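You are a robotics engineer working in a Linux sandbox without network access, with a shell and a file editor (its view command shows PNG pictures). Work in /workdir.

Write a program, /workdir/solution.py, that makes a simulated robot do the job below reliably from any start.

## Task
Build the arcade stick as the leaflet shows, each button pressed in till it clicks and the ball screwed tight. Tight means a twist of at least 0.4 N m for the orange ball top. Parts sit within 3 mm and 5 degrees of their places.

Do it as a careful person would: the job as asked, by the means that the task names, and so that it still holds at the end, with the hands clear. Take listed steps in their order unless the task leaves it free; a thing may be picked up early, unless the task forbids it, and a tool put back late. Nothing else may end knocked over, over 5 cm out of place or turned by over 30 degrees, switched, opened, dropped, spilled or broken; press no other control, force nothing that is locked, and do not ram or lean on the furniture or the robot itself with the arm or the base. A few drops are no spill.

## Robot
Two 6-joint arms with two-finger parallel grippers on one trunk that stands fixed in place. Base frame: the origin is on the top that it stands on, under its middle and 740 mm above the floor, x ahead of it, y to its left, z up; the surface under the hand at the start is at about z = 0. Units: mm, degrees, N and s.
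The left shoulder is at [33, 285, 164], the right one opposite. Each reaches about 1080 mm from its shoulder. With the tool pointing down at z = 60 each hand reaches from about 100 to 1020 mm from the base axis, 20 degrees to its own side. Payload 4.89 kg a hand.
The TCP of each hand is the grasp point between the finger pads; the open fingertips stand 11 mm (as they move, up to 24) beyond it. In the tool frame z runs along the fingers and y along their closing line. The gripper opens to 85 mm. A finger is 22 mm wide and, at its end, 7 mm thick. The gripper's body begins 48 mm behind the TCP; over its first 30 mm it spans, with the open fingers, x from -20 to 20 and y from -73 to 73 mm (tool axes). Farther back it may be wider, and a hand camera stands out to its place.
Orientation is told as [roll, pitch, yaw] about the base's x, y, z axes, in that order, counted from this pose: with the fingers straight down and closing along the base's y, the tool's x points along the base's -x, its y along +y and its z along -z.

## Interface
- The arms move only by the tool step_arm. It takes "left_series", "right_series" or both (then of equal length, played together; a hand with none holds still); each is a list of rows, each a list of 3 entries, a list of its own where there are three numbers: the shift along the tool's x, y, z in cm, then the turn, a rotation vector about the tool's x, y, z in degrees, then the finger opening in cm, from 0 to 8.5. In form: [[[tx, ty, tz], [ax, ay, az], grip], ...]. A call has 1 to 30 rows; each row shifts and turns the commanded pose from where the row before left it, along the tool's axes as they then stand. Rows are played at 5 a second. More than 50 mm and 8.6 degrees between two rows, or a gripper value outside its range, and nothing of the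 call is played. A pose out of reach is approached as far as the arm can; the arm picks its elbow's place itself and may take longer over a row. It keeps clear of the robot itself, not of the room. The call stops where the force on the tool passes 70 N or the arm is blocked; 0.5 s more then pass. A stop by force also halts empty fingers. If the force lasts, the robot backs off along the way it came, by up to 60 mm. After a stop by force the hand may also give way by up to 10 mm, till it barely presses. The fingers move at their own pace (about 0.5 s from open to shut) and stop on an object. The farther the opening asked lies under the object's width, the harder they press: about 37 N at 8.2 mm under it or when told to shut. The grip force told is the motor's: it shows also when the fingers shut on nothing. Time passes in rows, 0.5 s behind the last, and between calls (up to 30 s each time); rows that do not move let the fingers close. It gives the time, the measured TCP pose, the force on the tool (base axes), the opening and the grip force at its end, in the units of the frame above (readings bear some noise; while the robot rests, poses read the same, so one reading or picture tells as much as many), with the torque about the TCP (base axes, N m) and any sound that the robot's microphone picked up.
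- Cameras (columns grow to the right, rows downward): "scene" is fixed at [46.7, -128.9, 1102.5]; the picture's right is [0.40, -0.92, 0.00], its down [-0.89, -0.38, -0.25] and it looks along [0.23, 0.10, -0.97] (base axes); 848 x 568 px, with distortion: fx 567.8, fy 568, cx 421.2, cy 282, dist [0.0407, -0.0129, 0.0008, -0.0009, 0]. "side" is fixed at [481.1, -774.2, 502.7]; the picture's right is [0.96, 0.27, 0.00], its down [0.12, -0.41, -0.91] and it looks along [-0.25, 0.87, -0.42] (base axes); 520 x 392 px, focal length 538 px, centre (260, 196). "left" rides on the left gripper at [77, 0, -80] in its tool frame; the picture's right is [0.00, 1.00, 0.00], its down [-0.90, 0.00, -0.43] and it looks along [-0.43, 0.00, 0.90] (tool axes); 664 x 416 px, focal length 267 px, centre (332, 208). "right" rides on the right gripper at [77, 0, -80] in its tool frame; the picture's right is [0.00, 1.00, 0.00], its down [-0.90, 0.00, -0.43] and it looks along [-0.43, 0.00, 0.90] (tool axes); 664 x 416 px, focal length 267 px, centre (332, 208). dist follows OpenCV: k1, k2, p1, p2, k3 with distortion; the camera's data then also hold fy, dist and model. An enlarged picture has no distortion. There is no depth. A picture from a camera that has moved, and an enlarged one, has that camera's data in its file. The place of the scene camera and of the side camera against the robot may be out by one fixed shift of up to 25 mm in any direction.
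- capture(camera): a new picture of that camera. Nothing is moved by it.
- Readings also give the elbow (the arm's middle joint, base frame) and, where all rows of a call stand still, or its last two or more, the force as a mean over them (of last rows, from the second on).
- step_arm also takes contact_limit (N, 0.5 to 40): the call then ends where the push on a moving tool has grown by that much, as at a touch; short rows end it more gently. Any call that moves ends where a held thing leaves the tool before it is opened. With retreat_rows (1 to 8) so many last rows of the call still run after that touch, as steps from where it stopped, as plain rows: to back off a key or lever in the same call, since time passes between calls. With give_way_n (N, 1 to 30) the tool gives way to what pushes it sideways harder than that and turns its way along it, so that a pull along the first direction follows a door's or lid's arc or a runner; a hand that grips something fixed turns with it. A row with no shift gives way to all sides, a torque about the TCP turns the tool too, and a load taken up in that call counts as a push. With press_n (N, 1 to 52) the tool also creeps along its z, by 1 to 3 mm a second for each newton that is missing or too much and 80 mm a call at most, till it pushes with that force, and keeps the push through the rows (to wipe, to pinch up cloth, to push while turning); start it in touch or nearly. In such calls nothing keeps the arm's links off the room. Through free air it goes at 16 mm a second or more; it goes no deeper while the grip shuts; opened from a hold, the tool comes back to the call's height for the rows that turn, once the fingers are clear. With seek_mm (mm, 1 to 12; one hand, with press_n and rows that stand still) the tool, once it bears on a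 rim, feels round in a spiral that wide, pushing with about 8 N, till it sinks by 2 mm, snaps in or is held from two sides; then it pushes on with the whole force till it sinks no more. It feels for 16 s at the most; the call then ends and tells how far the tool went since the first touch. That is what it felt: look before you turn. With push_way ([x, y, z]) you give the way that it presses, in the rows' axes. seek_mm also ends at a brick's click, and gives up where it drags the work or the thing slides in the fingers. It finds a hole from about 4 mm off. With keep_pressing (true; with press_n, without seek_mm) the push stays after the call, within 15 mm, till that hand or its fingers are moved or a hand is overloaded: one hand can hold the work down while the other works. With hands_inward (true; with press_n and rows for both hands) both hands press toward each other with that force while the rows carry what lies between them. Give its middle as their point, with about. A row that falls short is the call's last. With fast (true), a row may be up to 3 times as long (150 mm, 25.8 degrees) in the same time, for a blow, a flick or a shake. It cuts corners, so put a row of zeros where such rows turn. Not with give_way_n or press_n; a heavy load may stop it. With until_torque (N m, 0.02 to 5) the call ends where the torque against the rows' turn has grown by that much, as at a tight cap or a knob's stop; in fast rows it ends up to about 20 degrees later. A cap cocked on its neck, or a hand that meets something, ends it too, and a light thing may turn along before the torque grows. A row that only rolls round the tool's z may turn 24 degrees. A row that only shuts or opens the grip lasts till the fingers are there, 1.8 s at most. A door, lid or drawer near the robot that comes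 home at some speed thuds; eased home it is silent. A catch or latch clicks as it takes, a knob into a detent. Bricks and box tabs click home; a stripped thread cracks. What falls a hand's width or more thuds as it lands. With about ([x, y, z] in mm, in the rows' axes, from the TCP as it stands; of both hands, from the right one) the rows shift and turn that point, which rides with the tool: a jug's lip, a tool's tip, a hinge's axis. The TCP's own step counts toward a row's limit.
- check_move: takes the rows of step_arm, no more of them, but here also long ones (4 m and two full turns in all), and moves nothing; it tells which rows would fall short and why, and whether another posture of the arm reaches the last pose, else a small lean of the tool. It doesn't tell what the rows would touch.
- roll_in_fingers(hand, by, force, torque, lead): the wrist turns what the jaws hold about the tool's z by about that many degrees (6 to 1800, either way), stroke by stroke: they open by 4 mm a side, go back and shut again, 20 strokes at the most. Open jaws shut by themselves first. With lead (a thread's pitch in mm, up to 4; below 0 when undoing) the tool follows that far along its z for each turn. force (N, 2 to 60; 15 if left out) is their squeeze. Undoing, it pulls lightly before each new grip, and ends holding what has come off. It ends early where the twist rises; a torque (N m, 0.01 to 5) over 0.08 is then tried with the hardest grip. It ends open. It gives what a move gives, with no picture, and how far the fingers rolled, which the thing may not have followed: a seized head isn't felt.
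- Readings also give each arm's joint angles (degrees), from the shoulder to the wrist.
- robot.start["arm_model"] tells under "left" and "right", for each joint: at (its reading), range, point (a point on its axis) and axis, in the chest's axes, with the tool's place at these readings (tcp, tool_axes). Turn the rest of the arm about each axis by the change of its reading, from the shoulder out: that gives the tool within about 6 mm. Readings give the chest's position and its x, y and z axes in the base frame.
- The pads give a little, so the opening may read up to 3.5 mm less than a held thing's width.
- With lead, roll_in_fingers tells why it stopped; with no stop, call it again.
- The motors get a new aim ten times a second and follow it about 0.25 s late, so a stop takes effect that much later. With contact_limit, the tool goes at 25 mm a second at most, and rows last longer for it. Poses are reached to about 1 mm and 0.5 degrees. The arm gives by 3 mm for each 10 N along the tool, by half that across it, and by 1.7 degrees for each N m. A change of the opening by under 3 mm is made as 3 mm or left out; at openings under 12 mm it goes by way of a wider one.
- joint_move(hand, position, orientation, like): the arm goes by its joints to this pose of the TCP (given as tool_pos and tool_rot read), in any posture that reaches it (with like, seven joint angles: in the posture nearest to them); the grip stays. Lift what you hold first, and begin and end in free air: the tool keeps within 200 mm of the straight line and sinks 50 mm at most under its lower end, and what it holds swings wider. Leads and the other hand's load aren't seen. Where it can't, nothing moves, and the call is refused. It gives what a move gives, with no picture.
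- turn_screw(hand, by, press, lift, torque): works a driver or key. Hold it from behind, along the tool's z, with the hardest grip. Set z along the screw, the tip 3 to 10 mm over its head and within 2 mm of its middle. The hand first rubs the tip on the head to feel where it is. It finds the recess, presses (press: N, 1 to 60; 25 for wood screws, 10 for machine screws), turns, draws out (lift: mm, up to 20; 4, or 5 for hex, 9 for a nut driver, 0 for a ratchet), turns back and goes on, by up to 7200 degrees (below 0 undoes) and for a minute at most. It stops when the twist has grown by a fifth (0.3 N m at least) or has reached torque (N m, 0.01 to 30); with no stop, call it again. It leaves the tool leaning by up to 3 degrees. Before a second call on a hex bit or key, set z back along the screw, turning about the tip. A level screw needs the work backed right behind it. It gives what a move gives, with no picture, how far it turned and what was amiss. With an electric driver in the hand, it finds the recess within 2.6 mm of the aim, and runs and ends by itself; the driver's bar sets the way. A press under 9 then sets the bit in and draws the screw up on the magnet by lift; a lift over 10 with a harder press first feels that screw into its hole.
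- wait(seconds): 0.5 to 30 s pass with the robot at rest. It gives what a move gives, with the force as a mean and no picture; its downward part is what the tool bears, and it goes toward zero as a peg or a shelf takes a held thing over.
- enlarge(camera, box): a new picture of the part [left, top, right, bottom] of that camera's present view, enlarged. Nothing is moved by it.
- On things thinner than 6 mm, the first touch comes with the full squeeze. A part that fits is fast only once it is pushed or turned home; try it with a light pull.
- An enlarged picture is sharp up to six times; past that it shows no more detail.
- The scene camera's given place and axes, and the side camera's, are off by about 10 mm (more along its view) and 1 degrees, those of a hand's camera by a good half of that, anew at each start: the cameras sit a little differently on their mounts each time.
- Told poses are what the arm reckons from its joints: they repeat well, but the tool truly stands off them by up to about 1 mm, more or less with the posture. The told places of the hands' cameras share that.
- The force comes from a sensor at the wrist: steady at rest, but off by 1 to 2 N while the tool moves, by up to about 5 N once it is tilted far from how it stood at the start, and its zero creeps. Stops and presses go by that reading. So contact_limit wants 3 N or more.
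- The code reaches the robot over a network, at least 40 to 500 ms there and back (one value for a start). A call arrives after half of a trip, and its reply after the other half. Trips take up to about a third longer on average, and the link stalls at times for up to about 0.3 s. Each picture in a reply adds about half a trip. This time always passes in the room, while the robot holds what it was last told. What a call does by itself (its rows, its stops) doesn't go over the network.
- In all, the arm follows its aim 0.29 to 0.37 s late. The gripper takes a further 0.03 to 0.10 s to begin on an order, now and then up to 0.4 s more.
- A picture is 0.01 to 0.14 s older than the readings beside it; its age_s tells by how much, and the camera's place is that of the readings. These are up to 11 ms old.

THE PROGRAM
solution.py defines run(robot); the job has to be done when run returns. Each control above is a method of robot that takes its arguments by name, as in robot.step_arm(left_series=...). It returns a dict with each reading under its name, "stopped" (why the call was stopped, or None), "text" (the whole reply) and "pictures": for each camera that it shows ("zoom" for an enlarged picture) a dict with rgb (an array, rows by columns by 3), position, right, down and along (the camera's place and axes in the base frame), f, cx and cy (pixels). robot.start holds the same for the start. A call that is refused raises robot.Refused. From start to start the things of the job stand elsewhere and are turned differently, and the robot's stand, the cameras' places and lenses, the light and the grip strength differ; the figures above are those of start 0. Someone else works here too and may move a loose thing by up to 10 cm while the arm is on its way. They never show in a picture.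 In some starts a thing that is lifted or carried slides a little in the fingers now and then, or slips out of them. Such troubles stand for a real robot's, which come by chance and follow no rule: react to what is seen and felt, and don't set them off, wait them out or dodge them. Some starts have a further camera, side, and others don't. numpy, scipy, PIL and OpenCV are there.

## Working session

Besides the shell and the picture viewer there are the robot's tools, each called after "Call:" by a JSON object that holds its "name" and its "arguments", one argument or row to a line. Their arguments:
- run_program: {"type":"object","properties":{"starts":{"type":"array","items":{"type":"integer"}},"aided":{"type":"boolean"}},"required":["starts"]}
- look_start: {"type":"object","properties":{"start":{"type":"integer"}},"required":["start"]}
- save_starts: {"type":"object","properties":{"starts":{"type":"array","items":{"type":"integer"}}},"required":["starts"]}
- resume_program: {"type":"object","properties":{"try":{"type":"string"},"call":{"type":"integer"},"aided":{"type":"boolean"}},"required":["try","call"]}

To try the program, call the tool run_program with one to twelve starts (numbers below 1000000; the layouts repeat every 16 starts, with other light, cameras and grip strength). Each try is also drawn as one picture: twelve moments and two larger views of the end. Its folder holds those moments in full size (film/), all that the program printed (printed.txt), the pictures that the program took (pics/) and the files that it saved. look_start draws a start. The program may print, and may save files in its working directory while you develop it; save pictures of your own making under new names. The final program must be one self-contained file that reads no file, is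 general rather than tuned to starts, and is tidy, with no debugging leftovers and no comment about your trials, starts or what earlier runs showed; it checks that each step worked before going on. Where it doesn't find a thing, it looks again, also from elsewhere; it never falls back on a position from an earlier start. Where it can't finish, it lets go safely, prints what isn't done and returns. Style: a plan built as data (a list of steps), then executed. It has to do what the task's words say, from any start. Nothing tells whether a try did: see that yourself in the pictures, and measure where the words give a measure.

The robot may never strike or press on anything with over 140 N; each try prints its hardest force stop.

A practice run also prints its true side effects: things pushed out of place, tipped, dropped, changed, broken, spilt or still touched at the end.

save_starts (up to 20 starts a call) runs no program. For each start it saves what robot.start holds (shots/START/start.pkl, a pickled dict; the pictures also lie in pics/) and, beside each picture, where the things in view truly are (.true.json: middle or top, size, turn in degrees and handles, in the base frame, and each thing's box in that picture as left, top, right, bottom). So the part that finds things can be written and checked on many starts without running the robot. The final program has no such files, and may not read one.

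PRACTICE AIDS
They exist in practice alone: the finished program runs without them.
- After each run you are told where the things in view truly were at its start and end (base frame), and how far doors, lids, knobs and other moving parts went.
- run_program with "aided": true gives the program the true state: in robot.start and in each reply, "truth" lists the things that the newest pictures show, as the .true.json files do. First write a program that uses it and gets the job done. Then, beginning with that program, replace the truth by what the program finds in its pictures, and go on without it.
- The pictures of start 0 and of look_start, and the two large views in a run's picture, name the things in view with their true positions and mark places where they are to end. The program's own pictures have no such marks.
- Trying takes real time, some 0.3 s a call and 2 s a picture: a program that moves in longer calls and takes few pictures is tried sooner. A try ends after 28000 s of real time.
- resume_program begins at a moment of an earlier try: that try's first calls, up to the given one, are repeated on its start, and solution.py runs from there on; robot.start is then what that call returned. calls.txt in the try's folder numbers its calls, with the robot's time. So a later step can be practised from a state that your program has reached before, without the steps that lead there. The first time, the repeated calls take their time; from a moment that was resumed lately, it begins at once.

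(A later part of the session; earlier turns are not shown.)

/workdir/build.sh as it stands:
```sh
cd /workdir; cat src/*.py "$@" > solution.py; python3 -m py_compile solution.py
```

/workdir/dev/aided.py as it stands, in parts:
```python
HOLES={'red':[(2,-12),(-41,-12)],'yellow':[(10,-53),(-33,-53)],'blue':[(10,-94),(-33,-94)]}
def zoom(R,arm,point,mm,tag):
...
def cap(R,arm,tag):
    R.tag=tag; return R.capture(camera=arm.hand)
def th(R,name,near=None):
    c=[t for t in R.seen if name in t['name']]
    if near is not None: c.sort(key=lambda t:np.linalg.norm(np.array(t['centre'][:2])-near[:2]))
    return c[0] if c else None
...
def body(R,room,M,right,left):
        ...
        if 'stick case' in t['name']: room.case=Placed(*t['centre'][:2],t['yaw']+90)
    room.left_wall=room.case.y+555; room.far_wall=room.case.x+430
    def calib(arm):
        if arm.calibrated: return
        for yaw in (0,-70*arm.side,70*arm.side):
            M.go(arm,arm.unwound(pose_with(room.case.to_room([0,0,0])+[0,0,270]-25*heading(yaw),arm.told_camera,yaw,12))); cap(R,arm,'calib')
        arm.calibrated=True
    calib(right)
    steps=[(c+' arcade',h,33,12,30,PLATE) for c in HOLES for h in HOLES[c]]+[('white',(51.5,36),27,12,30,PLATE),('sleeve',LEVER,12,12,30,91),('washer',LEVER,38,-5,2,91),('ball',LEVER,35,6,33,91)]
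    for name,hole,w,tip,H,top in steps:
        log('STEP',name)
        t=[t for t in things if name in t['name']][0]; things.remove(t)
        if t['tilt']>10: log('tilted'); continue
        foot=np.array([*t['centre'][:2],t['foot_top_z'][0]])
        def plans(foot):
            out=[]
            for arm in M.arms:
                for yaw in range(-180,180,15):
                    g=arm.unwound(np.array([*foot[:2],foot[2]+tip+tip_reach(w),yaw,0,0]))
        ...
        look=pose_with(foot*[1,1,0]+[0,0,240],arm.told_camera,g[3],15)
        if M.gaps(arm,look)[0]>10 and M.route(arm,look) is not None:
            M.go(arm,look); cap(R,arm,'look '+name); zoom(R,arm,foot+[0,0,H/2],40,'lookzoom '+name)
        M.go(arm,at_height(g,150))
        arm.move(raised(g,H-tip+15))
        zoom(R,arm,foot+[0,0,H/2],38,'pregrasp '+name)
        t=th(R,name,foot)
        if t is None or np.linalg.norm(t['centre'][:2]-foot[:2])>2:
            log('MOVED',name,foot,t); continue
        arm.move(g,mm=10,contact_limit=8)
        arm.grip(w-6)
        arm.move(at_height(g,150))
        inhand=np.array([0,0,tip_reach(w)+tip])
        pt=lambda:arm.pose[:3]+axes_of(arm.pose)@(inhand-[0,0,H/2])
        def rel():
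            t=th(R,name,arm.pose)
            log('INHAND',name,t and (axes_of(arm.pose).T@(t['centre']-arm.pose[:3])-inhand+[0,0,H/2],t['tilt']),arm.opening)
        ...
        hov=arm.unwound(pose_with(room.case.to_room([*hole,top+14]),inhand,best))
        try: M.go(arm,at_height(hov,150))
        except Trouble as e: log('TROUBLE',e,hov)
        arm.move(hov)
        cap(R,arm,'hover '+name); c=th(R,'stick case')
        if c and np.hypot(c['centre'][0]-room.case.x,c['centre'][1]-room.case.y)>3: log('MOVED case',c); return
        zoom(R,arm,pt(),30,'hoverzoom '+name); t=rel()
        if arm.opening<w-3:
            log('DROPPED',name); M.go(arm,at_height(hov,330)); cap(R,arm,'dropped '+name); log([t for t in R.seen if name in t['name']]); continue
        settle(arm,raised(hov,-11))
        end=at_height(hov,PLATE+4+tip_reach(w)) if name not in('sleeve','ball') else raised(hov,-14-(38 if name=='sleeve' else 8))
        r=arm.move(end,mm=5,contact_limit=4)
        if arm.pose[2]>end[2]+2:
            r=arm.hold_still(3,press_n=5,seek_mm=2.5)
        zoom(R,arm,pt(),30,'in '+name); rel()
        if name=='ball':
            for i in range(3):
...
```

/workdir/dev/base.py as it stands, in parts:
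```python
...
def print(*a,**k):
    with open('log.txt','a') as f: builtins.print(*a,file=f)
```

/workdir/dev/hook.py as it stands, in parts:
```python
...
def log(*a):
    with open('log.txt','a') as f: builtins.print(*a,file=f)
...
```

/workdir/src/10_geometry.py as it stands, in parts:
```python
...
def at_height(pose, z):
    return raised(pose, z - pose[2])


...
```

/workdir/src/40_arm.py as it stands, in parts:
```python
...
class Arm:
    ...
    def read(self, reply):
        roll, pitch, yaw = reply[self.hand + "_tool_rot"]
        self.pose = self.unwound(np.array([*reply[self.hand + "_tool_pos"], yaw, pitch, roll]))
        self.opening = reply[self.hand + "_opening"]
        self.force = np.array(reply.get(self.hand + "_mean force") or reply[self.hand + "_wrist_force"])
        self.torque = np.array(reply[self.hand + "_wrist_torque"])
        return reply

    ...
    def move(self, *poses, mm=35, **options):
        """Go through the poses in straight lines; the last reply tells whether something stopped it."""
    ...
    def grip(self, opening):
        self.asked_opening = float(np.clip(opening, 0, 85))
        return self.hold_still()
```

```bash
cd /workdir && for d in runs/011*; do echo $d; grep -E "^(MOVED|DROPPED|TROUB|NO GR|INHAND|Trace|tilted)" $d/log.txt | sed 's/array//g' | cut -c1-170 | awk '{printf "%s | ", $0} END {print ""}' | sed 's/INHAND //g; s/ arcade//g' ; grep -c snap $d/log.txt; grep -E "fall short|stopped" $d/log.txt | grep -v LIMIT | cut -c1-400 | head -5; done; du -sh runs/011*
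```

```text
runs/011_start0
MOVED red [ 258. -115.    0.] {'name': 'red button', 'centre': [213.0, -144.0, 15.0], 'size': [33.0, 33.0, 30.0], 'yaw': -68.0, 'tilt': 0, 'foot_top_z': [0. | red (([-0.1, -0.1,  0.1]), 0) 32.9 | red (([ 0. ,  0. , -0.4]), 0) 32.9 | red (([-0.8, -0.1, -0.6]), 7) 32.9 | yellow (([-0.1,  0.6,  1.2]), 0) 33.1 | yellow (([ 0.4, -0.5,  0.7]), 0) 33.1 | yellow (([0.1, 0.1, 0.5]), 3) 33.1 | yellow (([0.6, 0.3, 0. ]), 0) 32.4 | yellow (([ 0.7,  0.3, -0.3]), 0) 32.4 | yellow (([ 0.7, -0.3, -0.3]), 0) 32.4 | blue (([-0.2,  0.1, -0.4]), 0) 33.1 | blue (([-0.7,  0.3,  1.1]), 1) 33.1 | blue (([-0.2, -0.6, -0.5]), 1) 33.1 | blue (([-0.4, -0.6,  0.8]), 0) 32.9 | blue (([ 0.1, -0. ,  0.8]), 0) 32.9 | blue (([ 0.1, -0.2,  0.3]), 1) 32.9 | white (([-0.1, -0.6, -0.1]), 0) 26.9 | white (([-0.3, -0.6,  0.1]), 0) 26.9 | white (([0.2, 0.3, 0.5]), 0) 26.9 | sleeve (([-1.3, -0.6, -0.1]), 0) 12.0 | sleeve (([-1.1,  0.3, -0. ]), 0) 12.0 | sleeve (([-0.5, -0.8,  0.5]), 0) 12.0 | washer (([-0.3, -0.5, -0.6]), 3) 37.9 | washer (([ 0.9,  0.1, -1.4]), 3) 35.3 | washer (([ 1.1, -0.2, -1.2]), 3) 35.3 | ball (([-0.3, -0.8, -0.5]), 1) 33.6 | ball (([-0. , -0.5, -0.2]), 1) 33.6 | ball (([-0. , -0.7,  0. ]), 0) 33.6 | 
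6
  329 r step 3 press_n=5 seek_mm=2.5 t 350.9 [296.0, 167.7, 114.5] [-0.2, 0.0, -0.4] F [1.0, 0.5, 1.3] Tz 0.02 op 33.6 17.9 the right tool went since the first touch: [0.0, 0.0, 0.0] stopped in row 3 (right hand): it sank and bears again, or is held from two sides; the commanded pose is now the measured one
  332 r roll  by=1080 force=15 torque=0.55 lead=1.0 t 464.7 [296.0, 167.4, 112.1] [0.5, 0.2, 21.8] F [0.2, 0.0, 1.0] Tz 0.0 op 49.9 0.0 fingers rolled: 468.0 strokes: 5 stopped: the twist at the wrist rose to the torque asked for
runs/011_start1
red (([ 0.9, -0.9,  0.3]), 1) 32.4 | red (([ 1.4, -0.7,  0.8]), 0) 32.4 | red (([ 1.1, -0.4, -0.1]), 2) 32.4 | red (([ 0.5, -0.4,  0.6]), 0) 32.9 | red (([ 0.5, -0.5,  0.4]), 0) 32.9 | red (([0.5, 0.1, 0.2]), 1) 32.9 | yellow (([ 0.2, -0.7,  0.5]), 0) 32.9 | yellow (([-0.2,  0.2, -0.4]), 1) 32.9 | yellow (([ 0.7, -0.4,  0. ]), 0) 32.9 | yellow (([1.3, 0.3, 0.2]), 0) 32.9 | yellow (([0.3, 0. , 0.2]), 0) 32.9 | yellow (([ 1.2, -0.1,  0.3]), 0) 32.9 | blue (([0.7, 0.3, 0.2]), 0) 32.9 | blue (([ 1.2, -0.1,  0. ]), 1) 32.9 | blue (([ 0.7, -0.5,  0.2]), 0) 32.9 | blue (([-0.1,  0.2,  0.5]), 0) 33.1 | blue (([ 0.3, -0.3, -1.2]), 0) 33.1 | blue (([ 1. , -0.4,  0.1]), 1) 33.1 | white (([-0.3,  0.4,  0.6]), 1) 26.8 | white (([ 0.5, -0.7,  0.1]), 1) 26.8 | white (([-0.8, -0. , -0.3]), 4) 26.8 | sleeve (([-0.2, -0.4,  0.6]), 0) 12.0 | sleeve (([-0.8, -0.4,  0.2]), 0) 12.0 | sleeve (([-0.6, -0.7, -0.2]), 0) 12.0 | washer (([ 0. ,  0.1, -0.2]), 1) 37.6 | washer (([ 1. , -1.2, -0.4]), 1) 37.6 | washer (([ 1.7, -0.1, -1.5]), 12) 35.2 | ball (([-0.5, -0.7,  0.8]), 0) 34.0 | ball (([ 0. , -0.4, -0.1]), 0) 34.0 | ball (([ 0.1, -0.3,  0.3]), 0) 34.0 | 
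7
  160 l step 3 press_n=5 seek_mm=2.5 t 240.7 [268.2, -67.9, 75.5] [0.0, 0.0, 0.2] F [0.1, 0.7, 1.7] Tz 0.02 op 32.9 20.8 the left tool went since the first touch: [0.1, 0.5, -9.2] stopped in row 3 (left hand): it sank and bears again, or is held from two sides; the commanded pose is now the measured one
  195 r step 3 press_n=5 seek_mm=2.5 t 289.8 [311.8, -109.5, 75.4] [0.0, 0.4, 0.1] F [0.7, 0.0, 1.1] Tz 0.0 op 32.9 20.3 the right tool went since the first touch: [1.0, -0.3, -9.2] stopped in row 3 (right hand): it sank and bears again, or is held from two sides; the commanded pose is now the measured one
  230 r step 3 press_n=5 seek_mm=2.5 t 336.0 [268.0, -108.6, 75.3] [-0.1, 0.1, -0.5] F [0.2, 0.4, 0.7] Tz 0.0 op 33.1 20.5 the right tool went since the first touch: [0.3, 0.0, -8.7] stopped in row 3 (right hand): it sank and bears again, or is held from two sides; the commanded pose is now the measured one
  300 r step 3 press_n=5 seek_mm=2.5 t 444.2 [295.5, 67.8, 88.0] [-0.3, 0.2, 0.0] F [0.1, -0.9, 1.3] Tz 0.0 op 12.0 24.5 the right tool went since the first touch: [-0.4, 0.7, 0.0] stopped in row 3 (right hand): it sank and bears again, or is held from two sides; the commanded pose is now the measured one
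  330 r step 3 press_n=5 seek_mm=2.5 t 485.7 [296.7, 68.1, 75.1] [-0.1, -0.1, 0.3] F [2.1, 0.5, 0.8] Tz 0.01 op 35.2 19.2 the right tool went since the first touch: [0.5, 1.2, 0.3] stopped in row 3 (right hand): it sank and bears again, or is held from two sides; the commanded pose is now the measured one
runs/011_start2
red (([-0.1,  0.3,  0.4]), 0) 33.1 | red (([0.2, 0.4, 0.4]), 0) 32.8 | red (([-0.7, -0. ,  0.3]), 0) 32.8 | red (([-0.5, -0.3, -0.3]), 1) 33.1 | red (([ 0.1, -0.5, -0.4]), 0) 32.8 | red (([ 0.1, -0.5,  3.4]), 0) 32.4 | yellow (([0.3, 0.1, 0.3]), 1) 32.4 | yellow (([ 0.3, -0.5, -0.6]), 0) 32.4 | yellow (([-0.2, -0.3,  0.4]), 3) 32.4 | yellow (([0.3, 0.4, 0.2]), 0) 33.1 | yellow (([ 0.2, -0.4,  0.5]), 0) 33.1 | yellow (([-0.4, -0.4,  0.1]), 0) 33.1 | blue (([0.6, 0.1, 0. ]), 1) 33.1 | blue (([ 0. , -0.1,  0.3]), 0) 33.1 | blue (([-0.4,  0.5,  0.1]), 2) 33.1 | blue (([-0.2, -0.6,  0.7]), 0) 32.8 | blue (([-0.5,  0.1,  0.6]), 0) 32.8 | blue (([-0.7, -0.5,  1.4]), 1) 32.8 | white (([-0.5,  0.1, -0.4]), 1) 27.2 | white (([-0.7, -0. ,  0.1]), 1) 27.2 | white (([-0.1,  0.4,  0.2]), 1) 27.2 | sleeve (([-0.8,  0.3,  0.4]), 1) 12.4 | sleeve (([-0.6,  0.6, -0. ]), 1) 12.4 | sleeve (([-1.3,  0. ,  0.3]), 0) 12.4 | washer (([-0.8, -0.1,  0.7]), 1) 38.0 | washer (([-0.7, -0.1,  1.3]), 1) 38.0 | washer (([-1.1,  0.1,  0.2]), 2) 38.0 | ball (([-0.6, -0.3, -0.2]), 1) 34.0 | ball (([-0.6,  0.1, -0.1]), 1) 34.0 | ball (([-0.3, -0.3,  0. ]), 0) 34.0 | 
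7
  51 r step 3 press_n=5 seek_mm=2.5 t 74.9 [303.5, -27.0, 75.5] [0.0, 0.5, 0.4] F [-0.4, -0.3, 0.2] Tz 0.0 op 32.8 24.4 the right tool went since the first touch: [1.3, 0.0, 0.1] stopped in row 3 (right hand): it sank and bears again, or is held from two sides; the commanded pose is now the measured one
  121 r step 3 press_n=5 seek_mm=2.5 t 185.4 [311.1, -68.7, 75.6] [0.0, 0.9, 0.2] F [-1.2, 1.2, 0.9] Tz 0.0 op 32.4 24.4 the right tool went since the first touch: [0.6, -0.3, 0.2] stopped in row 3 (right hand): it sank and bears again, or is held from two sides; the commanded pose is now the measured one
  156 r step 3 press_n=5 seek_mm=2.5 t 227.0 [267.6, -68.6, 75.3] [0.0, 0.0, -0.1] F [-0.6, -0.9, 0.2] Tz 0.02 op 33.1 25.3 the right tool went since the first touch: [0.3, -0.9, -9.4] stopped in row 3 (right hand): it sank and bears again, or is held from two sides; the commanded pose is now the measured one
  221 r step 3 press_n=5 seek_mm=2.5 t 339.5 [267.2, -110.7, 75.6] [0.5, -0.2, 0.5] F [0.5, 1.0, 1.1] Tz -0.01 op 32.8 24.4 the right tool went since the first touch: [0.2, -1.1, 0.2] stopped in row 3 (right hand): it sank and bears again, or is held from two sides; the commanded pose is now the measured one
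  254 r step 3 press_n=5 seek_mm=2.5 t 383.2 [352.0, 19.4, 75.9] [0.5, 0.2, 0.7] F [-0.8, 1.7, 1.0] Tz 0.0 op 27.2 24.9 the right tool went since the first touch: [0.2, -1.4, 0.2] stopped in row 3 (right hand): it sank and bears again, or is held from two sides; the commanded pose is now the measured one
runs/011_start3
red (([ 0.6,  0.1, -0.3]), 0) 33.3 | red (([-0.4,  0.1, -0.1]), 0) 33.3 | red (([-0.3,  0.1, -0.1]), 1) 33.3 | red (([ 0.6, -0.2, -0.7]), 1) 32.6 | red (([0.7, 0.8, 0. ]), 0) 32.6 | red (([-0.3,  0.2,  0. ]), 0) 32.6 | yellow (([ 0.2, -0.1,  0.1]), 0) 33.3 | yellow (([ 0.2, -0.2, -0.1]), 0) 32.3 | yellow (([0.3, 0.2, 0.5]), 0) 32.3 | yellow (([ 0.1,  0.3, -0.3]), 0) 33.3 | yellow (([0.2, 0.3, 0.1]), 0) 33.3 | yellow (([0.4, 0.5, 0.1]), 0) 33.3 | blue (([-0.1, -0. ,  0.1]), 0) 33.3 | blue (([-0.1,  0. ,  0. ]), 0) 33.3 | blue (([-0.8,  0.2,  0.1]), 0) 33.3 | blue (([ 0.5, -0. ,  0. ]), 0) 32.6 | blue (([-0.2, -0.1, -0.4]), 0) 32.6 | blue (([ 0.1, -0.2, -0.3]), 0) 32.6 | white (([-0.6,  0.6, -0.3]), 1) 26.9 | white (([-0.4, -0.1, -0.2]), 1) 26.9 | white (([-0.5, -0.1, -0.9]), 1) 26.9 | sleeve (([ 0.1, -0.2,  0.1]), 0) 11.9 | sleeve (([-0.4, -0.4,  0.5]), 0) 11.9 | sleeve (([ 0.2, -0.1,  0.4]), 0) 11.9 | washer (([ 0.2,  0.5, -0.8]), 2) 38.1 | washer (([-0.7,  0.5,  0.2]), 1) 38.1 | washer (([ 0.1,  0.5, -0.2]), 2) 38.1 | ball (([ 0.6,  0.4, -0.7]), 0) 33.7 | ball (([ 0. ,  0.1, -0.4]), 0) 33.7 | ball (([ 0.1,  0.1, -0.7]), 0) 33.7 | 
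7
  86 r step 3 press_n=5 seek_mm=2.5 t 96.1 [259.8, -27.2, 75.2] [-0.1, 0.3, -0.1] F [0.9, -0.4, 1.3] Tz 0.0 op 32.6 19.4 the right tool went since the first touch: [0.7, -0.1, -9.1] stopped in row 3 (right hand): it sank and bears again, or is held from two sides; the commanded pose is now the measured one
  153 r step 3 press_n=5 seek_mm=2.5 t 162.7 [268.6, -68.5, 75.3] [0.0, 0.4, 1.2] F [0.6, -0.1, 0.7] Tz 0.03 op 33.3 19.6 the right tool went since the first touch: [1.2, -0.3, 0.0] stopped in row 3 (right hand): it sank and bears again, or is held from two sides; the commanded pose is now the measured one
  363 r roll  by=1080 force=15 torque=0.55 lead=1.0 t 468.5 [294.9, 66.9, 109.9] [0.1, -0.7, 22.8] F [0.0, 0.2, 0.0] Tz 0.02 op 50.0 0.1 fingers rolled: 456.0 strokes: 5 stopped: the twist at the wrist rose to the torque asked for
56M	runs/011_start0
76M	runs/011_start1
64M	runs/011_start2
61M	runs/011_start3
```

View /workdir/runs/011_start1/film.png

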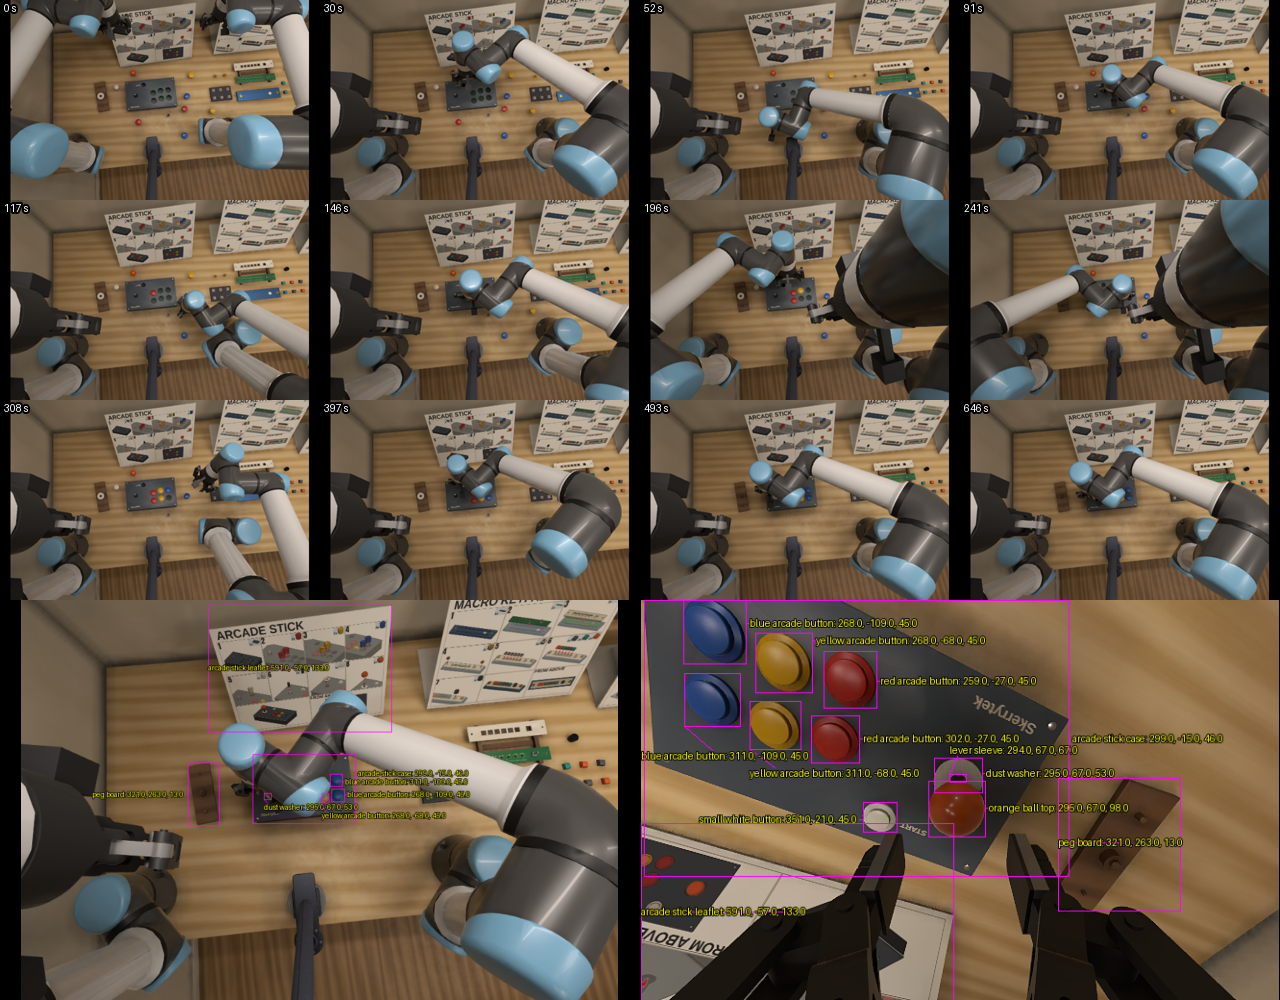

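```bash
cd /workdir && python3 - <<'EOF'
s=open('dev/aided.py').read()
s=s.replace("HOLES={'red':[(2,-12),(-41,-12)],'yellow':[(10,-53),(-33,-53)],'blue':[(10,-94),(-33,-94)]}","HOLES={'red':[(3,-12),(-40,-12)],'yellow':[(11,-53),(-32,-53)],'blue':[(11,-94),(-32,-94)]}")
s=s.replace("(51.5,36)","(52,36)")
s=s.replace("""    for name,hole,w,tip,H,top in steps:
        log('STEP',name)""","""    tries=0
    while steps and tries<16:
        tries+=1
        name,hole,w,tip,H,top=st=steps.pop(0)
        log('STEP',name)""")
s=s.replace("""            log('MOVED',name,foot,t); continue""","""            arm.move(at_height(g,250)); cap(R,arm,'moved '+name); t=th(R,name,foot)
            log('MOVED',name,foot,t and (t['centre'],t['tilt']))
            if t: things.insert(0,t); steps.insert(0,st)
            continue""")
s=s.replace("""log([t for t in R.seen if name in t['name']]); continue""","""t=th(R,name,arm.pose); log('DROPPED',[(t['centre'],t['tilt']) for t in R.seen if name in t['name']]); arm.grip(50); continue""")
open('dev/aided.py','w').write(s)
EOF
./build.sh dev/hook.py dev/aided.py; python3 dev/fake.py 4 | tr -d "'," | cut -c1-250
cat > sum.sh <<'EOF'
for d in /workdir/runs/$1*; do echo $d $(grep -c snap $d/log.txt) snaps; grep -E "^(MOVED|DROPPED|TROUB|NO GR|Trace|tilted)" $d/log.txt | cut -c1-170; grep -E "fall short" $d/log.txt | cut -c1-260 | head -2; python3 - $d <<'PY'
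import re,sys
prev=None
for l in open(sys.argv[1]+'/log.txt'):
    if l.startswith('STEP'): prev=None
    m=re.match(r'INHAND (\w+).*\[(.*)\]\), (\d+)\) ([\d.]+)',l)
    if m:
        v=[float(x) for x in m[2].split(',')]
        if max(map(abs,v))>2 or int(m[3])>7: print('  inhand',m[1],v,m[3],m[4])
PY
done
EOF
chmod +x sum.sh
```

```text
4 1 [r25 r25 r25 r25 r25 r25 r24 r24 r25 r19]
```

Call:
{"name": "run_program", "arguments": {
  "starts": [4,5,6,7,8,9,10,13],
  "aided": true
}}

```text
start 4: the program ran to its end; ended at 479 s after 370 calls; force stops 0; side effects: none; picture: runs/012_start4/film.png
truly, at the start (base frame, mm): lever sleeve middle [413.0, 165.0, 15.0], turned 143.0 degrees; dust washer middle [273.0, 199.0, 23.0], turned -102.0 degrees; small white button middle [144.0, 10.0, 15.0], turned -6.0 degrees; orange ball top middle [368.0, 286.0, 17.0], turned -51.0 degrees; red arcade button middle [130.0, -139.0, 15.0], turned 175.0 degrees; red arcade button middle [359.0, -279.0, 15.0], turned -154.0 degrees; yellow arcade button middle [437.0, -15.0, 15.0], turned -161.0 degrees; yellow arcade button middle [373.0, -341.0, 15.0], turned 82.0 degrees; blue arcade button middle [353.0, -222.0, 15.0], turned -82.0 degrees; blue arcade button middle [47.0, -126.0, 15.0], turned -30.0 degrees; keypad leaflet middle [604.0, -610.0, 133.0], turned -90.0 degrees; arcade stick leaflet middle [605.0, -89.0, 133.0], turned -88.0 degrees; brass nut middle [375.0, -390.0, 6.0], turned -90.0 degrees; brass nut middle [375.0, -445.0, 6.0], turned -90.0 degrees; peg board middle [273.0, 199.0, 13.0], turned -102.0 degrees; arcade stick case middle [300.0, -15.0, 46.0], turned -90.0 degrees
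truly, at the end (base frame, mm): lever sleeve middle [295.0, 67.0, 67.0], turned 129.0 degrees; dust washer middle [295.0, 66.0, 53.0], turned -105.0 degrees; small white button middle [351.0, 21.0, 45.0], turned 147.0 degrees; orange ball top middle [295.0, 67.0, 98.0], turned -84.0 degrees; red arcade button middle [302.0, -27.0, 45.0], turned 126.0 degrees; red arcade button middle [259.0, -27.0, 45.0], turned -152.0 degrees; yellow arcade button middle [311.0, -68.0, 45.0], turned -162.0 degrees; yellow arcade button middle [268.0, -68.0, 45.0], turned 79.0 degrees; blue arcade button middle [311.0, -109.0, 45.0], turned -33.0 degrees; blue arcade button middle [268.0, -109.0, 45.0], turned -33.0 degrees; arcade stick case middle [299.0, -15.0, 46.0], turned -90.0 degrees; peg board middle [273.0, 199.0, 13.0], turned -102.0 degrees; arcade stick leaflet middle [605.0, -89.0, 133.0], turned -88.0 degrees

start 5: the program ran to its end; ended at 478 s after 364 calls; force stops 0; side effects: none; picture: runs/012_start5/film.png
truly, at the start (base frame, mm): lever sleeve middle [433.0, 277.0, 15.0], turned -158.0 degrees; dust washer middle [240.0, 210.0, 23.0], turned -106.0 degrees; small white button middle [272.0, 328.0, 15.0], turned 44.0 degrees; orange ball top middle [172.0, 299.0, 17.0], turned 36.0 degrees; red arcade button middle [229.0, -307.0, 15.0], turned -27.0 degrees; red arcade button middle [315.0, -283.0, 15.0], turned -14.0 degrees; yellow arcade button middle [139.0, -82.0, 15.0], turned -23.0 degrees; yellow arcade button middle [453.0, -70.0, 15.0], turned -115.0 degrees; blue arcade button middle [101.0, -262.0, 15.0], turned 57.0 degrees; blue arcade button middle [445.0, -161.0, 15.0], turned -59.0 degrees; arcade stick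 leaflet middle [593.0, 72.0, 133.0], turned -90.0 degrees; arcade stick case middle [300.0, -15.0, 46.0], turned -90.0 degrees; brass nut middle [375.0, -390.0, 6.0], turned -90.0 degrees; peg board middle [240.0, 210.0, 13.0], turned -106.0 degrees; key switch middle [292.0, -365.0, 13.0], turned -90.0 degrees; brass nut middle [375.0, -445.0, 6.0], turned -90.0 degrees
truly, at the end (base frame, mm): lever sleeve middle [295.0, 67.0, 67.0], turned -158.0 degrees; dust washer middle [294.0, 67.0, 53.0], turned -113.0 degrees; small white button middle [351.0, 21.0, 45.0], turned 44.0 degrees; orange ball top middle [295.0, 67.0, 98.0], turned 5.0 degrees; red arcade button middle [303.0, -27.0, 46.0], turned -32.0 degrees; red arcade button middle [259.0, -27.0, 45.0], turned -10.0 degrees; yellow arcade button middle [311.0, -68.0, 45.0], turned -23.0 degrees; yellow arcade button middle [268.0, -68.0, 45.0], turned -113.0 degrees; blue arcade button middle [311.0, -109.0, 46.0], turned 147.0 degrees; blue arcade button middle [268.0, -109.0, 45.0], turned -56.0 degrees; arcade stick case middle [299.0, -15.0, 46.0], turned -90.0 degrees; peg board middle [240.0, 210.0, 13.0], turned -106.0 degrees; arcade stick leaflet middle [593.0, 72.0, 133.0], turned -90.0 degrees

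start 6: the program ran to its end; ended at 502 s after 363 calls; force stops 0; side effects: none; picture: runs/012_start6/film.png
truly, at the start (base frame, mm): lever sleeve middle [102.0, 38.0, 15.0], turned -81.0 degrees; dust washer middle [175.0, 210.0, 23.0], turned -87.0 degrees; small white button middle [75.0, -140.0, 15.0], turned 128.0 degrees; orange ball top middle [314.0, 298.0, 17.0], turned -129.0 degrees; red arcade button middle [194.0, -304.0, 15.0], turned 123.0 degrees; red arcade button middle [370.0, -291.0, 15.0], turned -122.0 degrees; yellow arcade button middle [388.0, -106.0, 15.0], turned -87.0 degrees; yellow arcade button middle [414.0, 0.0, 15.0], turned -139.0 degrees; blue arcade button middle [398.0, -177.0, 15.0], turned 38.0 degrees; blue arcade button middle [261.0, -226.0, 15.0], turned 64.0 degrees; keypad leaflet middle [554.0, -610.0, 133.0], turned -90.0 degrees; switch plate middle [363.0, -610.0, 17.0], turned -90.0 degrees; arcade stick leaflet middle [563.0, -23.0, 133.0], turned -89.0 degrees; brass nut middle [325.0, -445.0, 6.0], turned -90.0 degrees; board rest middle [325.0, -610.0, 7.0], turned -90.0 degrees; arcade stick case middle [250.0, -15.0, 46.0], turned -90.0 degrees
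truly, at the end (base frame, mm): lever sleeve middle [245.0, 67.0, 67.0], turned 52.0 degrees; dust washer middle [246.0, 68.0, 53.0], turned -85.0 degrees; small white button middle [301.0, 21.0, 45.0], turned 124.0 degrees; orange ball top middle [245.0, 67.0, 98.0], turned -170.0 degrees; red arcade button middle [253.0, -27.0, 45.0], turned 140.0 degrees; red arcade button middle [210.0, -27.0, 45.0], turned -124.0 degrees; yellow arcade button middle [261.0, -68.0, 45.0], turned -84.0 degrees; yellow arcade button middle [218.0, -68.0, 45.0], turned -140.0 degrees; blue arcade button middle [261.0, -109.0, 45.0], turned 34.0 degrees; blue arcade button middle [218.0, -109.0, 45.0], turned 97.0 degrees; arcade stick case middle [249.0, -15.0, 46.0], turned -90.0 degrees; peg board middle [175.0, 210.0, 13.0], turned -87.0 degrees; arcade stick leaflet middle [563.0, -23.0, 133.0], turned -89.0 degrees

start 7: the program ran to its end; ended at 481 s after 381 calls; force stops 0; side effects: none; picture: runs/012_start7/film.png
truly, at the start (base frame, mm): lever sleeve middle [328.0, 300.0, 15.0], turned -94.0 degrees; dust washer middle [190.0, 191.0, 23.0], turned -86.0 degrees; small white button middle [366.0, 209.0, 15.0], turned 177.0 degrees; orange ball top middle [158.0, 50.0, 17.0], turned 30.0 degrees; red arcade button middle [442.0, -167.0, 15.0], turned 25.0 degrees; red arcade button middle [397.0, -306.0, 15.0], turned 90.0 degrees; yellow arcade button middle [297.0, -295.0, 15.0], turned -130.0 degrees; yellow arcade button middle [436.0, -52.0, 15.0], turned 98.0 degrees; blue arcade button middle [288.0, -220.0, 15.0], turned -4.0 degrees; blue arcade button middle [351.0, -231.0, 15.0], turned -51.0 degrees; arcade stick leaflet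 middle [599.0, -45.0, 133.0], turned -94.0 degrees; brass nut middle [375.0, -390.0, 6.0], turned -90.0 degrees; keypad leaflet middle [604.0, -610.0, 133.0], turned -90.0 degrees; brass nut middle [375.0, -445.0, 6.0], turned -90.0 degrees; key switch middle [292.0, -365.0, 13.0], turned -90.0 degrees; key switch middle [292.0, -405.0, 13.0], turned -90.0 degrees
truly, at the end (base frame, mm): lever sleeve middle [294.0, 67.0, 67.0], turned -95.0 degrees; dust washer middle [295.0, 67.0, 53.0], turned -85.0 degrees; small white button middle [351.0, 21.0, 45.0], turned 175.0 degrees; orange ball top middle [294.0, 67.0, 98.0], turned 26.0 degrees; red arcade button middle [302.0, -27.0, 46.0], turned 27.0 degrees; red arcade button middle [259.0, -27.0, 45.0], turned 88.0 degrees; yellow arcade button middle [311.0, -68.0, 46.0], turned -124.0 degrees; yellow arcade button middle [267.0, -68.0, 45.0], turned 102.0 degrees; blue arcade button middle [234.0, -279.0, 15.0], turned -6.0 degrees; blue arcade button middle [311.0, -109.0, 45.0], turned -57.0 degrees; arcade stick case middle [299.0, -15.0, 46.0], turned -90.0 degrees; peg board middle [190.0, 191.0, 13.0], turned -86.0 degrees; arcade stick leaflet middle [599.0, -45.0, 133.0], turned -94.0 degrees

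start 8: the program ran to its end; ended at 485 s after 375 calls; force stops 0; side effects: none; picture: runs/012_start8/film.png
truly, at the start (base frame, mm): lever sleeve middle [425.0, 146.0, 15.0], turned -99.0 degrees; dust washer middle [378.0, 260.0, 23.0], turned -85.0 degrees; small white button middle [470.0, 118.0, 15.0], turned 162.0 degrees; orange ball top middle [438.0, 63.0, 17.0], turned -170.0 degrees; red arcade button middle [122.0, -190.0, 15.0], turned -37.0 degrees; red arcade button middle [135.0, 13.0, 15.0], turned -45.0 degrees; yellow arcade button middle [263.0, -211.0, 15.0], turned -89.0 degrees; yellow arcade button middle [446.0, -7.0, 15.0], turned -76.0 degrees; blue arcade button middle [96.0, -64.0, 15.0], turned -114.0 degrees; blue arcade button middle [215.0, -290.0, 15.0], turned -21.0 degrees; arcade stick leaflet middle [606.0, -50.0, 133.0], turned -89.0 degrees; peg board middle [378.0, 260.0, 13.0], turned -85.0 degrees; keypad leaflet middle [604.0, -610.0, 133.0], turned -90.0 degrees; arcade stick case middle [300.0, -15.0, 46.0], turned -90.0 degrees; brass nut middle [375.0, -390.0, 6.0], turned -90.0 degrees; brass nut middle [375.0, -445.0, 6.0], turned -90.0 degrees
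truly, at the end (base frame, mm): lever sleeve middle [294.0, 67.0, 67.0], turned -102.0 degrees; dust washer middle [294.0, 67.0, 53.0], turned -66.0 degrees; small white button middle [351.0, 21.0, 45.0], turned 164.0 degrees; orange ball top middle [295.0, 67.0, 98.0], turned 157.0 degrees; red arcade button middle [122.0, -190.0, 15.0], turned -37.0 degrees; red arcade button middle [259.0, -27.0, 45.0], turned 101.0 degrees; yellow arcade button middle [311.0, -68.0, 45.0], turned -34.0 degrees; yellow arcade button middle [268.0, -68.0, 45.0], turned -78.0 degrees; blue arcade button middle [311.0, -109.0, 45.0], turned 155.0 degrees; blue arcade button middle [268.0, -109.0, 45.0], turned -20.0 degrees; arcade stick case middle [299.0, -15.0, 46.0], turned -90.0 degrees; peg board middle [378.0, 260.0, 13.0], turned -85.0 degrees; arcade stick leaflet middle [606.0, -50.0, 133.0], turned -89.0 degrees

start 9: the program ran to its end; ended at 407 s after 347 calls; force stops 0; side effects: none; picture: runs/012_start9/film.png
truly, at the start (base frame, mm): lever sleeve middle [176.0, 192.0, 15.0], turned 138.0 degrees; dust washer middle [302.0, 264.0, 23.0], turned -62.0 degrees; small white button middle [375.0, 158.0, 15.0], turned 76.0 degrees; orange ball top middle [448.0, 238.0, 17.0], turned -108.0 degrees; red arcade button middle [165.0, -176.0, 15.0], turned 117.0 degrees; red arcade button middle [440.0, 103.0, 15.0], turned 174.0 degrees; yellow arcade button middle [251.0, -219.0, 15.0], turned -34.0 degrees; yellow arcade button middle [98.0, -250.0, 15.0], turned -153.0 degrees; blue arcade button middle [332.0, -208.0, 15.0], turned 54.0 degrees; blue arcade button middle [90.0, -29.0, 15.0], turned 103.0 degrees; arcade stick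 leaflet middle [576.0, -8.0, 133.0], turned -90.0 degrees; keypad leaflet middle [604.0, -610.0, 133.0], turned -90.0 degrees; brass nut middle [375.0, -390.0, 6.0], turned -90.0 degrees; brass nut middle [375.0, -445.0, 6.0], turned -90.0 degrees; arcade stick case middle [300.0, -15.0, 46.0], turned -90.0 degrees; peg board middle [302.0, 264.0, 13.0], turned -62.0 degrees
truly, at the end (base frame, mm): lever sleeve middle [296.0, 67.0, 67.0], turned 137.0 degrees; dust washer middle [296.0, 67.0, 53.0], turned -66.0 degrees; small white button middle [352.0, 21.0, 45.0], turned 4.0 degrees; orange ball top middle [448.0, 238.0, 17.0], turned -108.0 degrees; red arcade button middle [303.0, -27.0, 45.0], turned 119.0 degrees; red arcade button middle [260.0, -27.0, 45.0], turned 169.0 degrees; yellow arcade button middle [311.0, -68.0, 45.0], turned -34.0 degrees; yellow arcade button middle [268.0, -68.0, 45.0], turned -140.0 degrees; blue arcade button middle [311.0, -109.0, 45.0], turned 127.0 degrees; blue arcade button middle [268.0, -109.0, 45.0], turned -47.0 degrees; arcade stick case middle [300.0, -15.0, 46.0], turned -90.0 degrees; peg board middle [302.0, 264.0, 13.0], turned -62.0 degrees; arcade stick leaflet middle [576.0, -8.0, 133.0], turned -90.0 degrees

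start 10: the program ran to its end; ended at 553 s after 361 calls; force stops 0; side effects: none; picture: runs/012_start10/film.png
truly, at the start (base frame, mm): lever sleeve middle [151.0, 94.0, 15.0], turned -21.0 degrees; dust washer middle [310.0, 235.0, 23.0], turned -90.0 degrees; small white button middle [308.0, 335.0, 15.0], turned 104.0 degrees; orange ball top middle [200.0, 162.0, 17.0], turned 26.0 degrees; red arcade button middle [293.0, -285.0, 15.0], turned -132.0 degrees; red arcade button middle [159.0, -15.0, 15.0], turned -64.0 degrees; yellow arcade button middle [98.0, -238.0, 15.0], turned -65.0 degrees; yellow arcade button middle [544.0, -227.0, 15.0], turned 84.0 degrees; blue arcade button middle [281.0, -200.0, 15.0], turned 103.0 degrees; blue arcade button middle [362.0, -262.0, 15.0], turned -41.0 degrees; arcade stick leaflet middle [522.0, 43.0, 133.0], turned -89.0 degrees; keypad leaflet middle [604.0, -610.0, 133.0], turned -90.0 degrees; arcade stick case middle [300.0, -15.0, 46.0], turned -90.0 degrees; brass nut middle [375.0, -390.0, 6.0], turned -90.0 degrees; brass nut middle [375.0, -445.0, 6.0], turned -90.0 degrees; peg board middle [310.0, 235.0, 13.0], turned -90.0 degrees
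truly, at the end (base frame, mm): lever sleeve middle [293.0, 67.0, 67.0], turned -20.0 degrees; dust washer middle [293.0, 67.0, 53.0], turned -89.0 degrees; small white button middle [349.0, 22.0, 45.0], turned 101.0 degrees; orange ball top middle [293.0, 67.0, 98.0], turned 36.0 degrees; red arcade button middle [301.0, -27.0, 45.0], turned -130.0 degrees; red arcade button middle [258.0, -27.0, 45.0], turned 85.0 degrees; yellow arcade button middle [310.0, -67.0, 45.0], turned -64.0 degrees; yellow arcade button middle [267.0, -68.0, 45.0], turned 25.0 degrees; blue arcade button middle [310.0, -108.0, 45.0], turned -168.0 degrees; blue arcade button middle [267.0, -109.0, 45.0], turned -37.0 degrees; arcade stick case middle [298.0, -15.0, 46.0], turned -89.0 degrees; peg board middle [310.0, 235.0, 13.0], turned -90.0 degrees; arcade stick leaflet middle [522.0, 43.0, 133.0], turned -89.0 degrees

start 13: the program ran to its end; ended at 489 s after 351 calls; force stops 0; side effects: none; picture: runs/012_start13/film.png
truly, at the start (base frame, mm): lever sleeve middle [129.0, 170.0, 15.0], turned -96.0 degrees; dust washer middle [249.0, 250.0, 23.0], turned -110.0 degrees; small white button middle [414.0, 192.0, 15.0], turned 25.0 degrees; orange ball top middle [372.0, 259.0, 17.0], turned 18.0 degrees; red arcade button middle [402.0, -183.0, 15.0], turned -39.0 degrees; red arcade button middle [422.0, 39.0, 15.0], turned -175.0 degrees; yellow arcade button middle [232.0, -168.0, 15.0], turned 20.0 degrees; yellow arcade button middle [93.0, -155.0, 15.0], turned 167.0 degrees; blue arcade button middle [418.0, -40.0, 15.0], turned 18.0 degrees; blue arcade button middle [88.0, -19.0, 15.0], turned -15.0 degrees; keypad leaflet middle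 [554.0, -560.0, 133.0], turned -90.0 degrees; arcade stick leaflet middle [570.0, 17.0, 133.0], turned -90.0 degrees; brass nut middle [325.0, -340.0, 6.0], turned -90.0 degrees; brass nut middle [325.0, -395.0, 6.0], turned -90.0 degrees; key switch middle [242.0, -315.0, 13.0], turned -90.0 degrees; key switch middle [242.0, -355.0, 13.0], turned -90.0 degrees
truly, at the end (base frame, mm): lever sleeve middle [246.0, 117.0, 67.0], turned -78.0 degrees; dust washer middle [246.0, 117.0, 53.0], turned -114.0 degrees; small white button middle [302.0, 71.0, 45.0], turned 27.0 degrees; orange ball top middle [246.0, 116.0, 98.0], turned -18.0 degrees; red arcade button middle [253.0, 22.0, 45.0], turned -35.0 degrees; red arcade button middle [210.0, 22.0, 45.0], turned -174.0 degrees; yellow arcade button middle [261.0, -19.0, 45.0], turned 79.0 degrees; yellow arcade button middle [218.0, -19.0, 45.0], turned 169.0 degrees; blue arcade button middle [261.0, -60.0, 45.0], turned 16.0 degrees; blue arcade button middle [218.0, -60.0, 45.0], turned -180.0 degrees; arcade stick case middle [250.0, 34.0, 46.0], turned -90.0 degrees; peg board middle [249.0, 250.0, 13.0], turned -110.0 degrees; arcade stick leaflet middle [570.0, 17.0, 133.0], turned -90.0 degrees
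```

```bash
cd /workdir && ./sum.sh 012
```

```text
/workdir/runs/012_start10 7 snaps
/workdir/runs/012_start13 7 snaps
/workdir/runs/012_start4 7 snaps
MOVED red arcade [ 130. -139.    0.] ([208.0, -186.0, 15.0], 0)
/workdir/runs/012_start5 5 snaps
  inhand blue [-0.2, 0.3, 2.9] 0 32.4
  inhand blue [-0.1, 0.1, 2.5] 0 32.4
  inhand blue [-0.4, 0.6, 2.1] 0 32.4
/workdir/runs/012_start6 7 snaps
  inhand white [0.3, 0.2, 5.9] 1 26.9
  inhand white [0.5, 0.0, 5.7] 1 26.9
/workdir/runs/012_start7 4 snaps
MOVED blue arcade [ 288. -220.    0.] ([351.0, -231.0, 15.0], 0)
MOVED blue arcade [ 351. -231.    0.] ([234.0, -279.0, 15.0], 0)
NO GRASP
  223 right hand would fall short: row 9 (row 9: the arm would meet the robot's body; short by 19.0 mm and 0.0 degrees; no clear posture reaches the last pose from here; it does with the tool turned by [-13.0, 8.0, 0.0] degrees about the base axes)
  226 right hand would fall short: row 9 (row 9: the arm would meet the robot's body; short by 19.0 mm and 0.0 degrees; no clear posture reaches the last pose from here; it does with the tool turned by [-11.0, 11.0, 0.0] degrees about the base axes)
/workdir/runs/012_start8 6 snaps
NO GRASP
  28 right hand would fall short: row 10 (row 10: the arm would meet the robot's body; short by 6.0 mm and 0.0 degrees; no clear posture reaches the last pose from here; it does with the tool turned by [-15.0, 0.0, 0.0] degrees about the base axes)
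  31 right hand would fall short: row 10 (row 10: the arm would meet the robot's body; short by 5.0 mm and 0.0 degrees; no clear posture reaches the last pose from here; it does with the tool turned by [-14.0, 4.0, 0.0] degrees about the base axes)
/workdir/runs/012_start9 7 snaps
MOVED yellow arcade [ 251. -219.    0.] ([176.0, -166.0, 15.0], 0)
tilted
```

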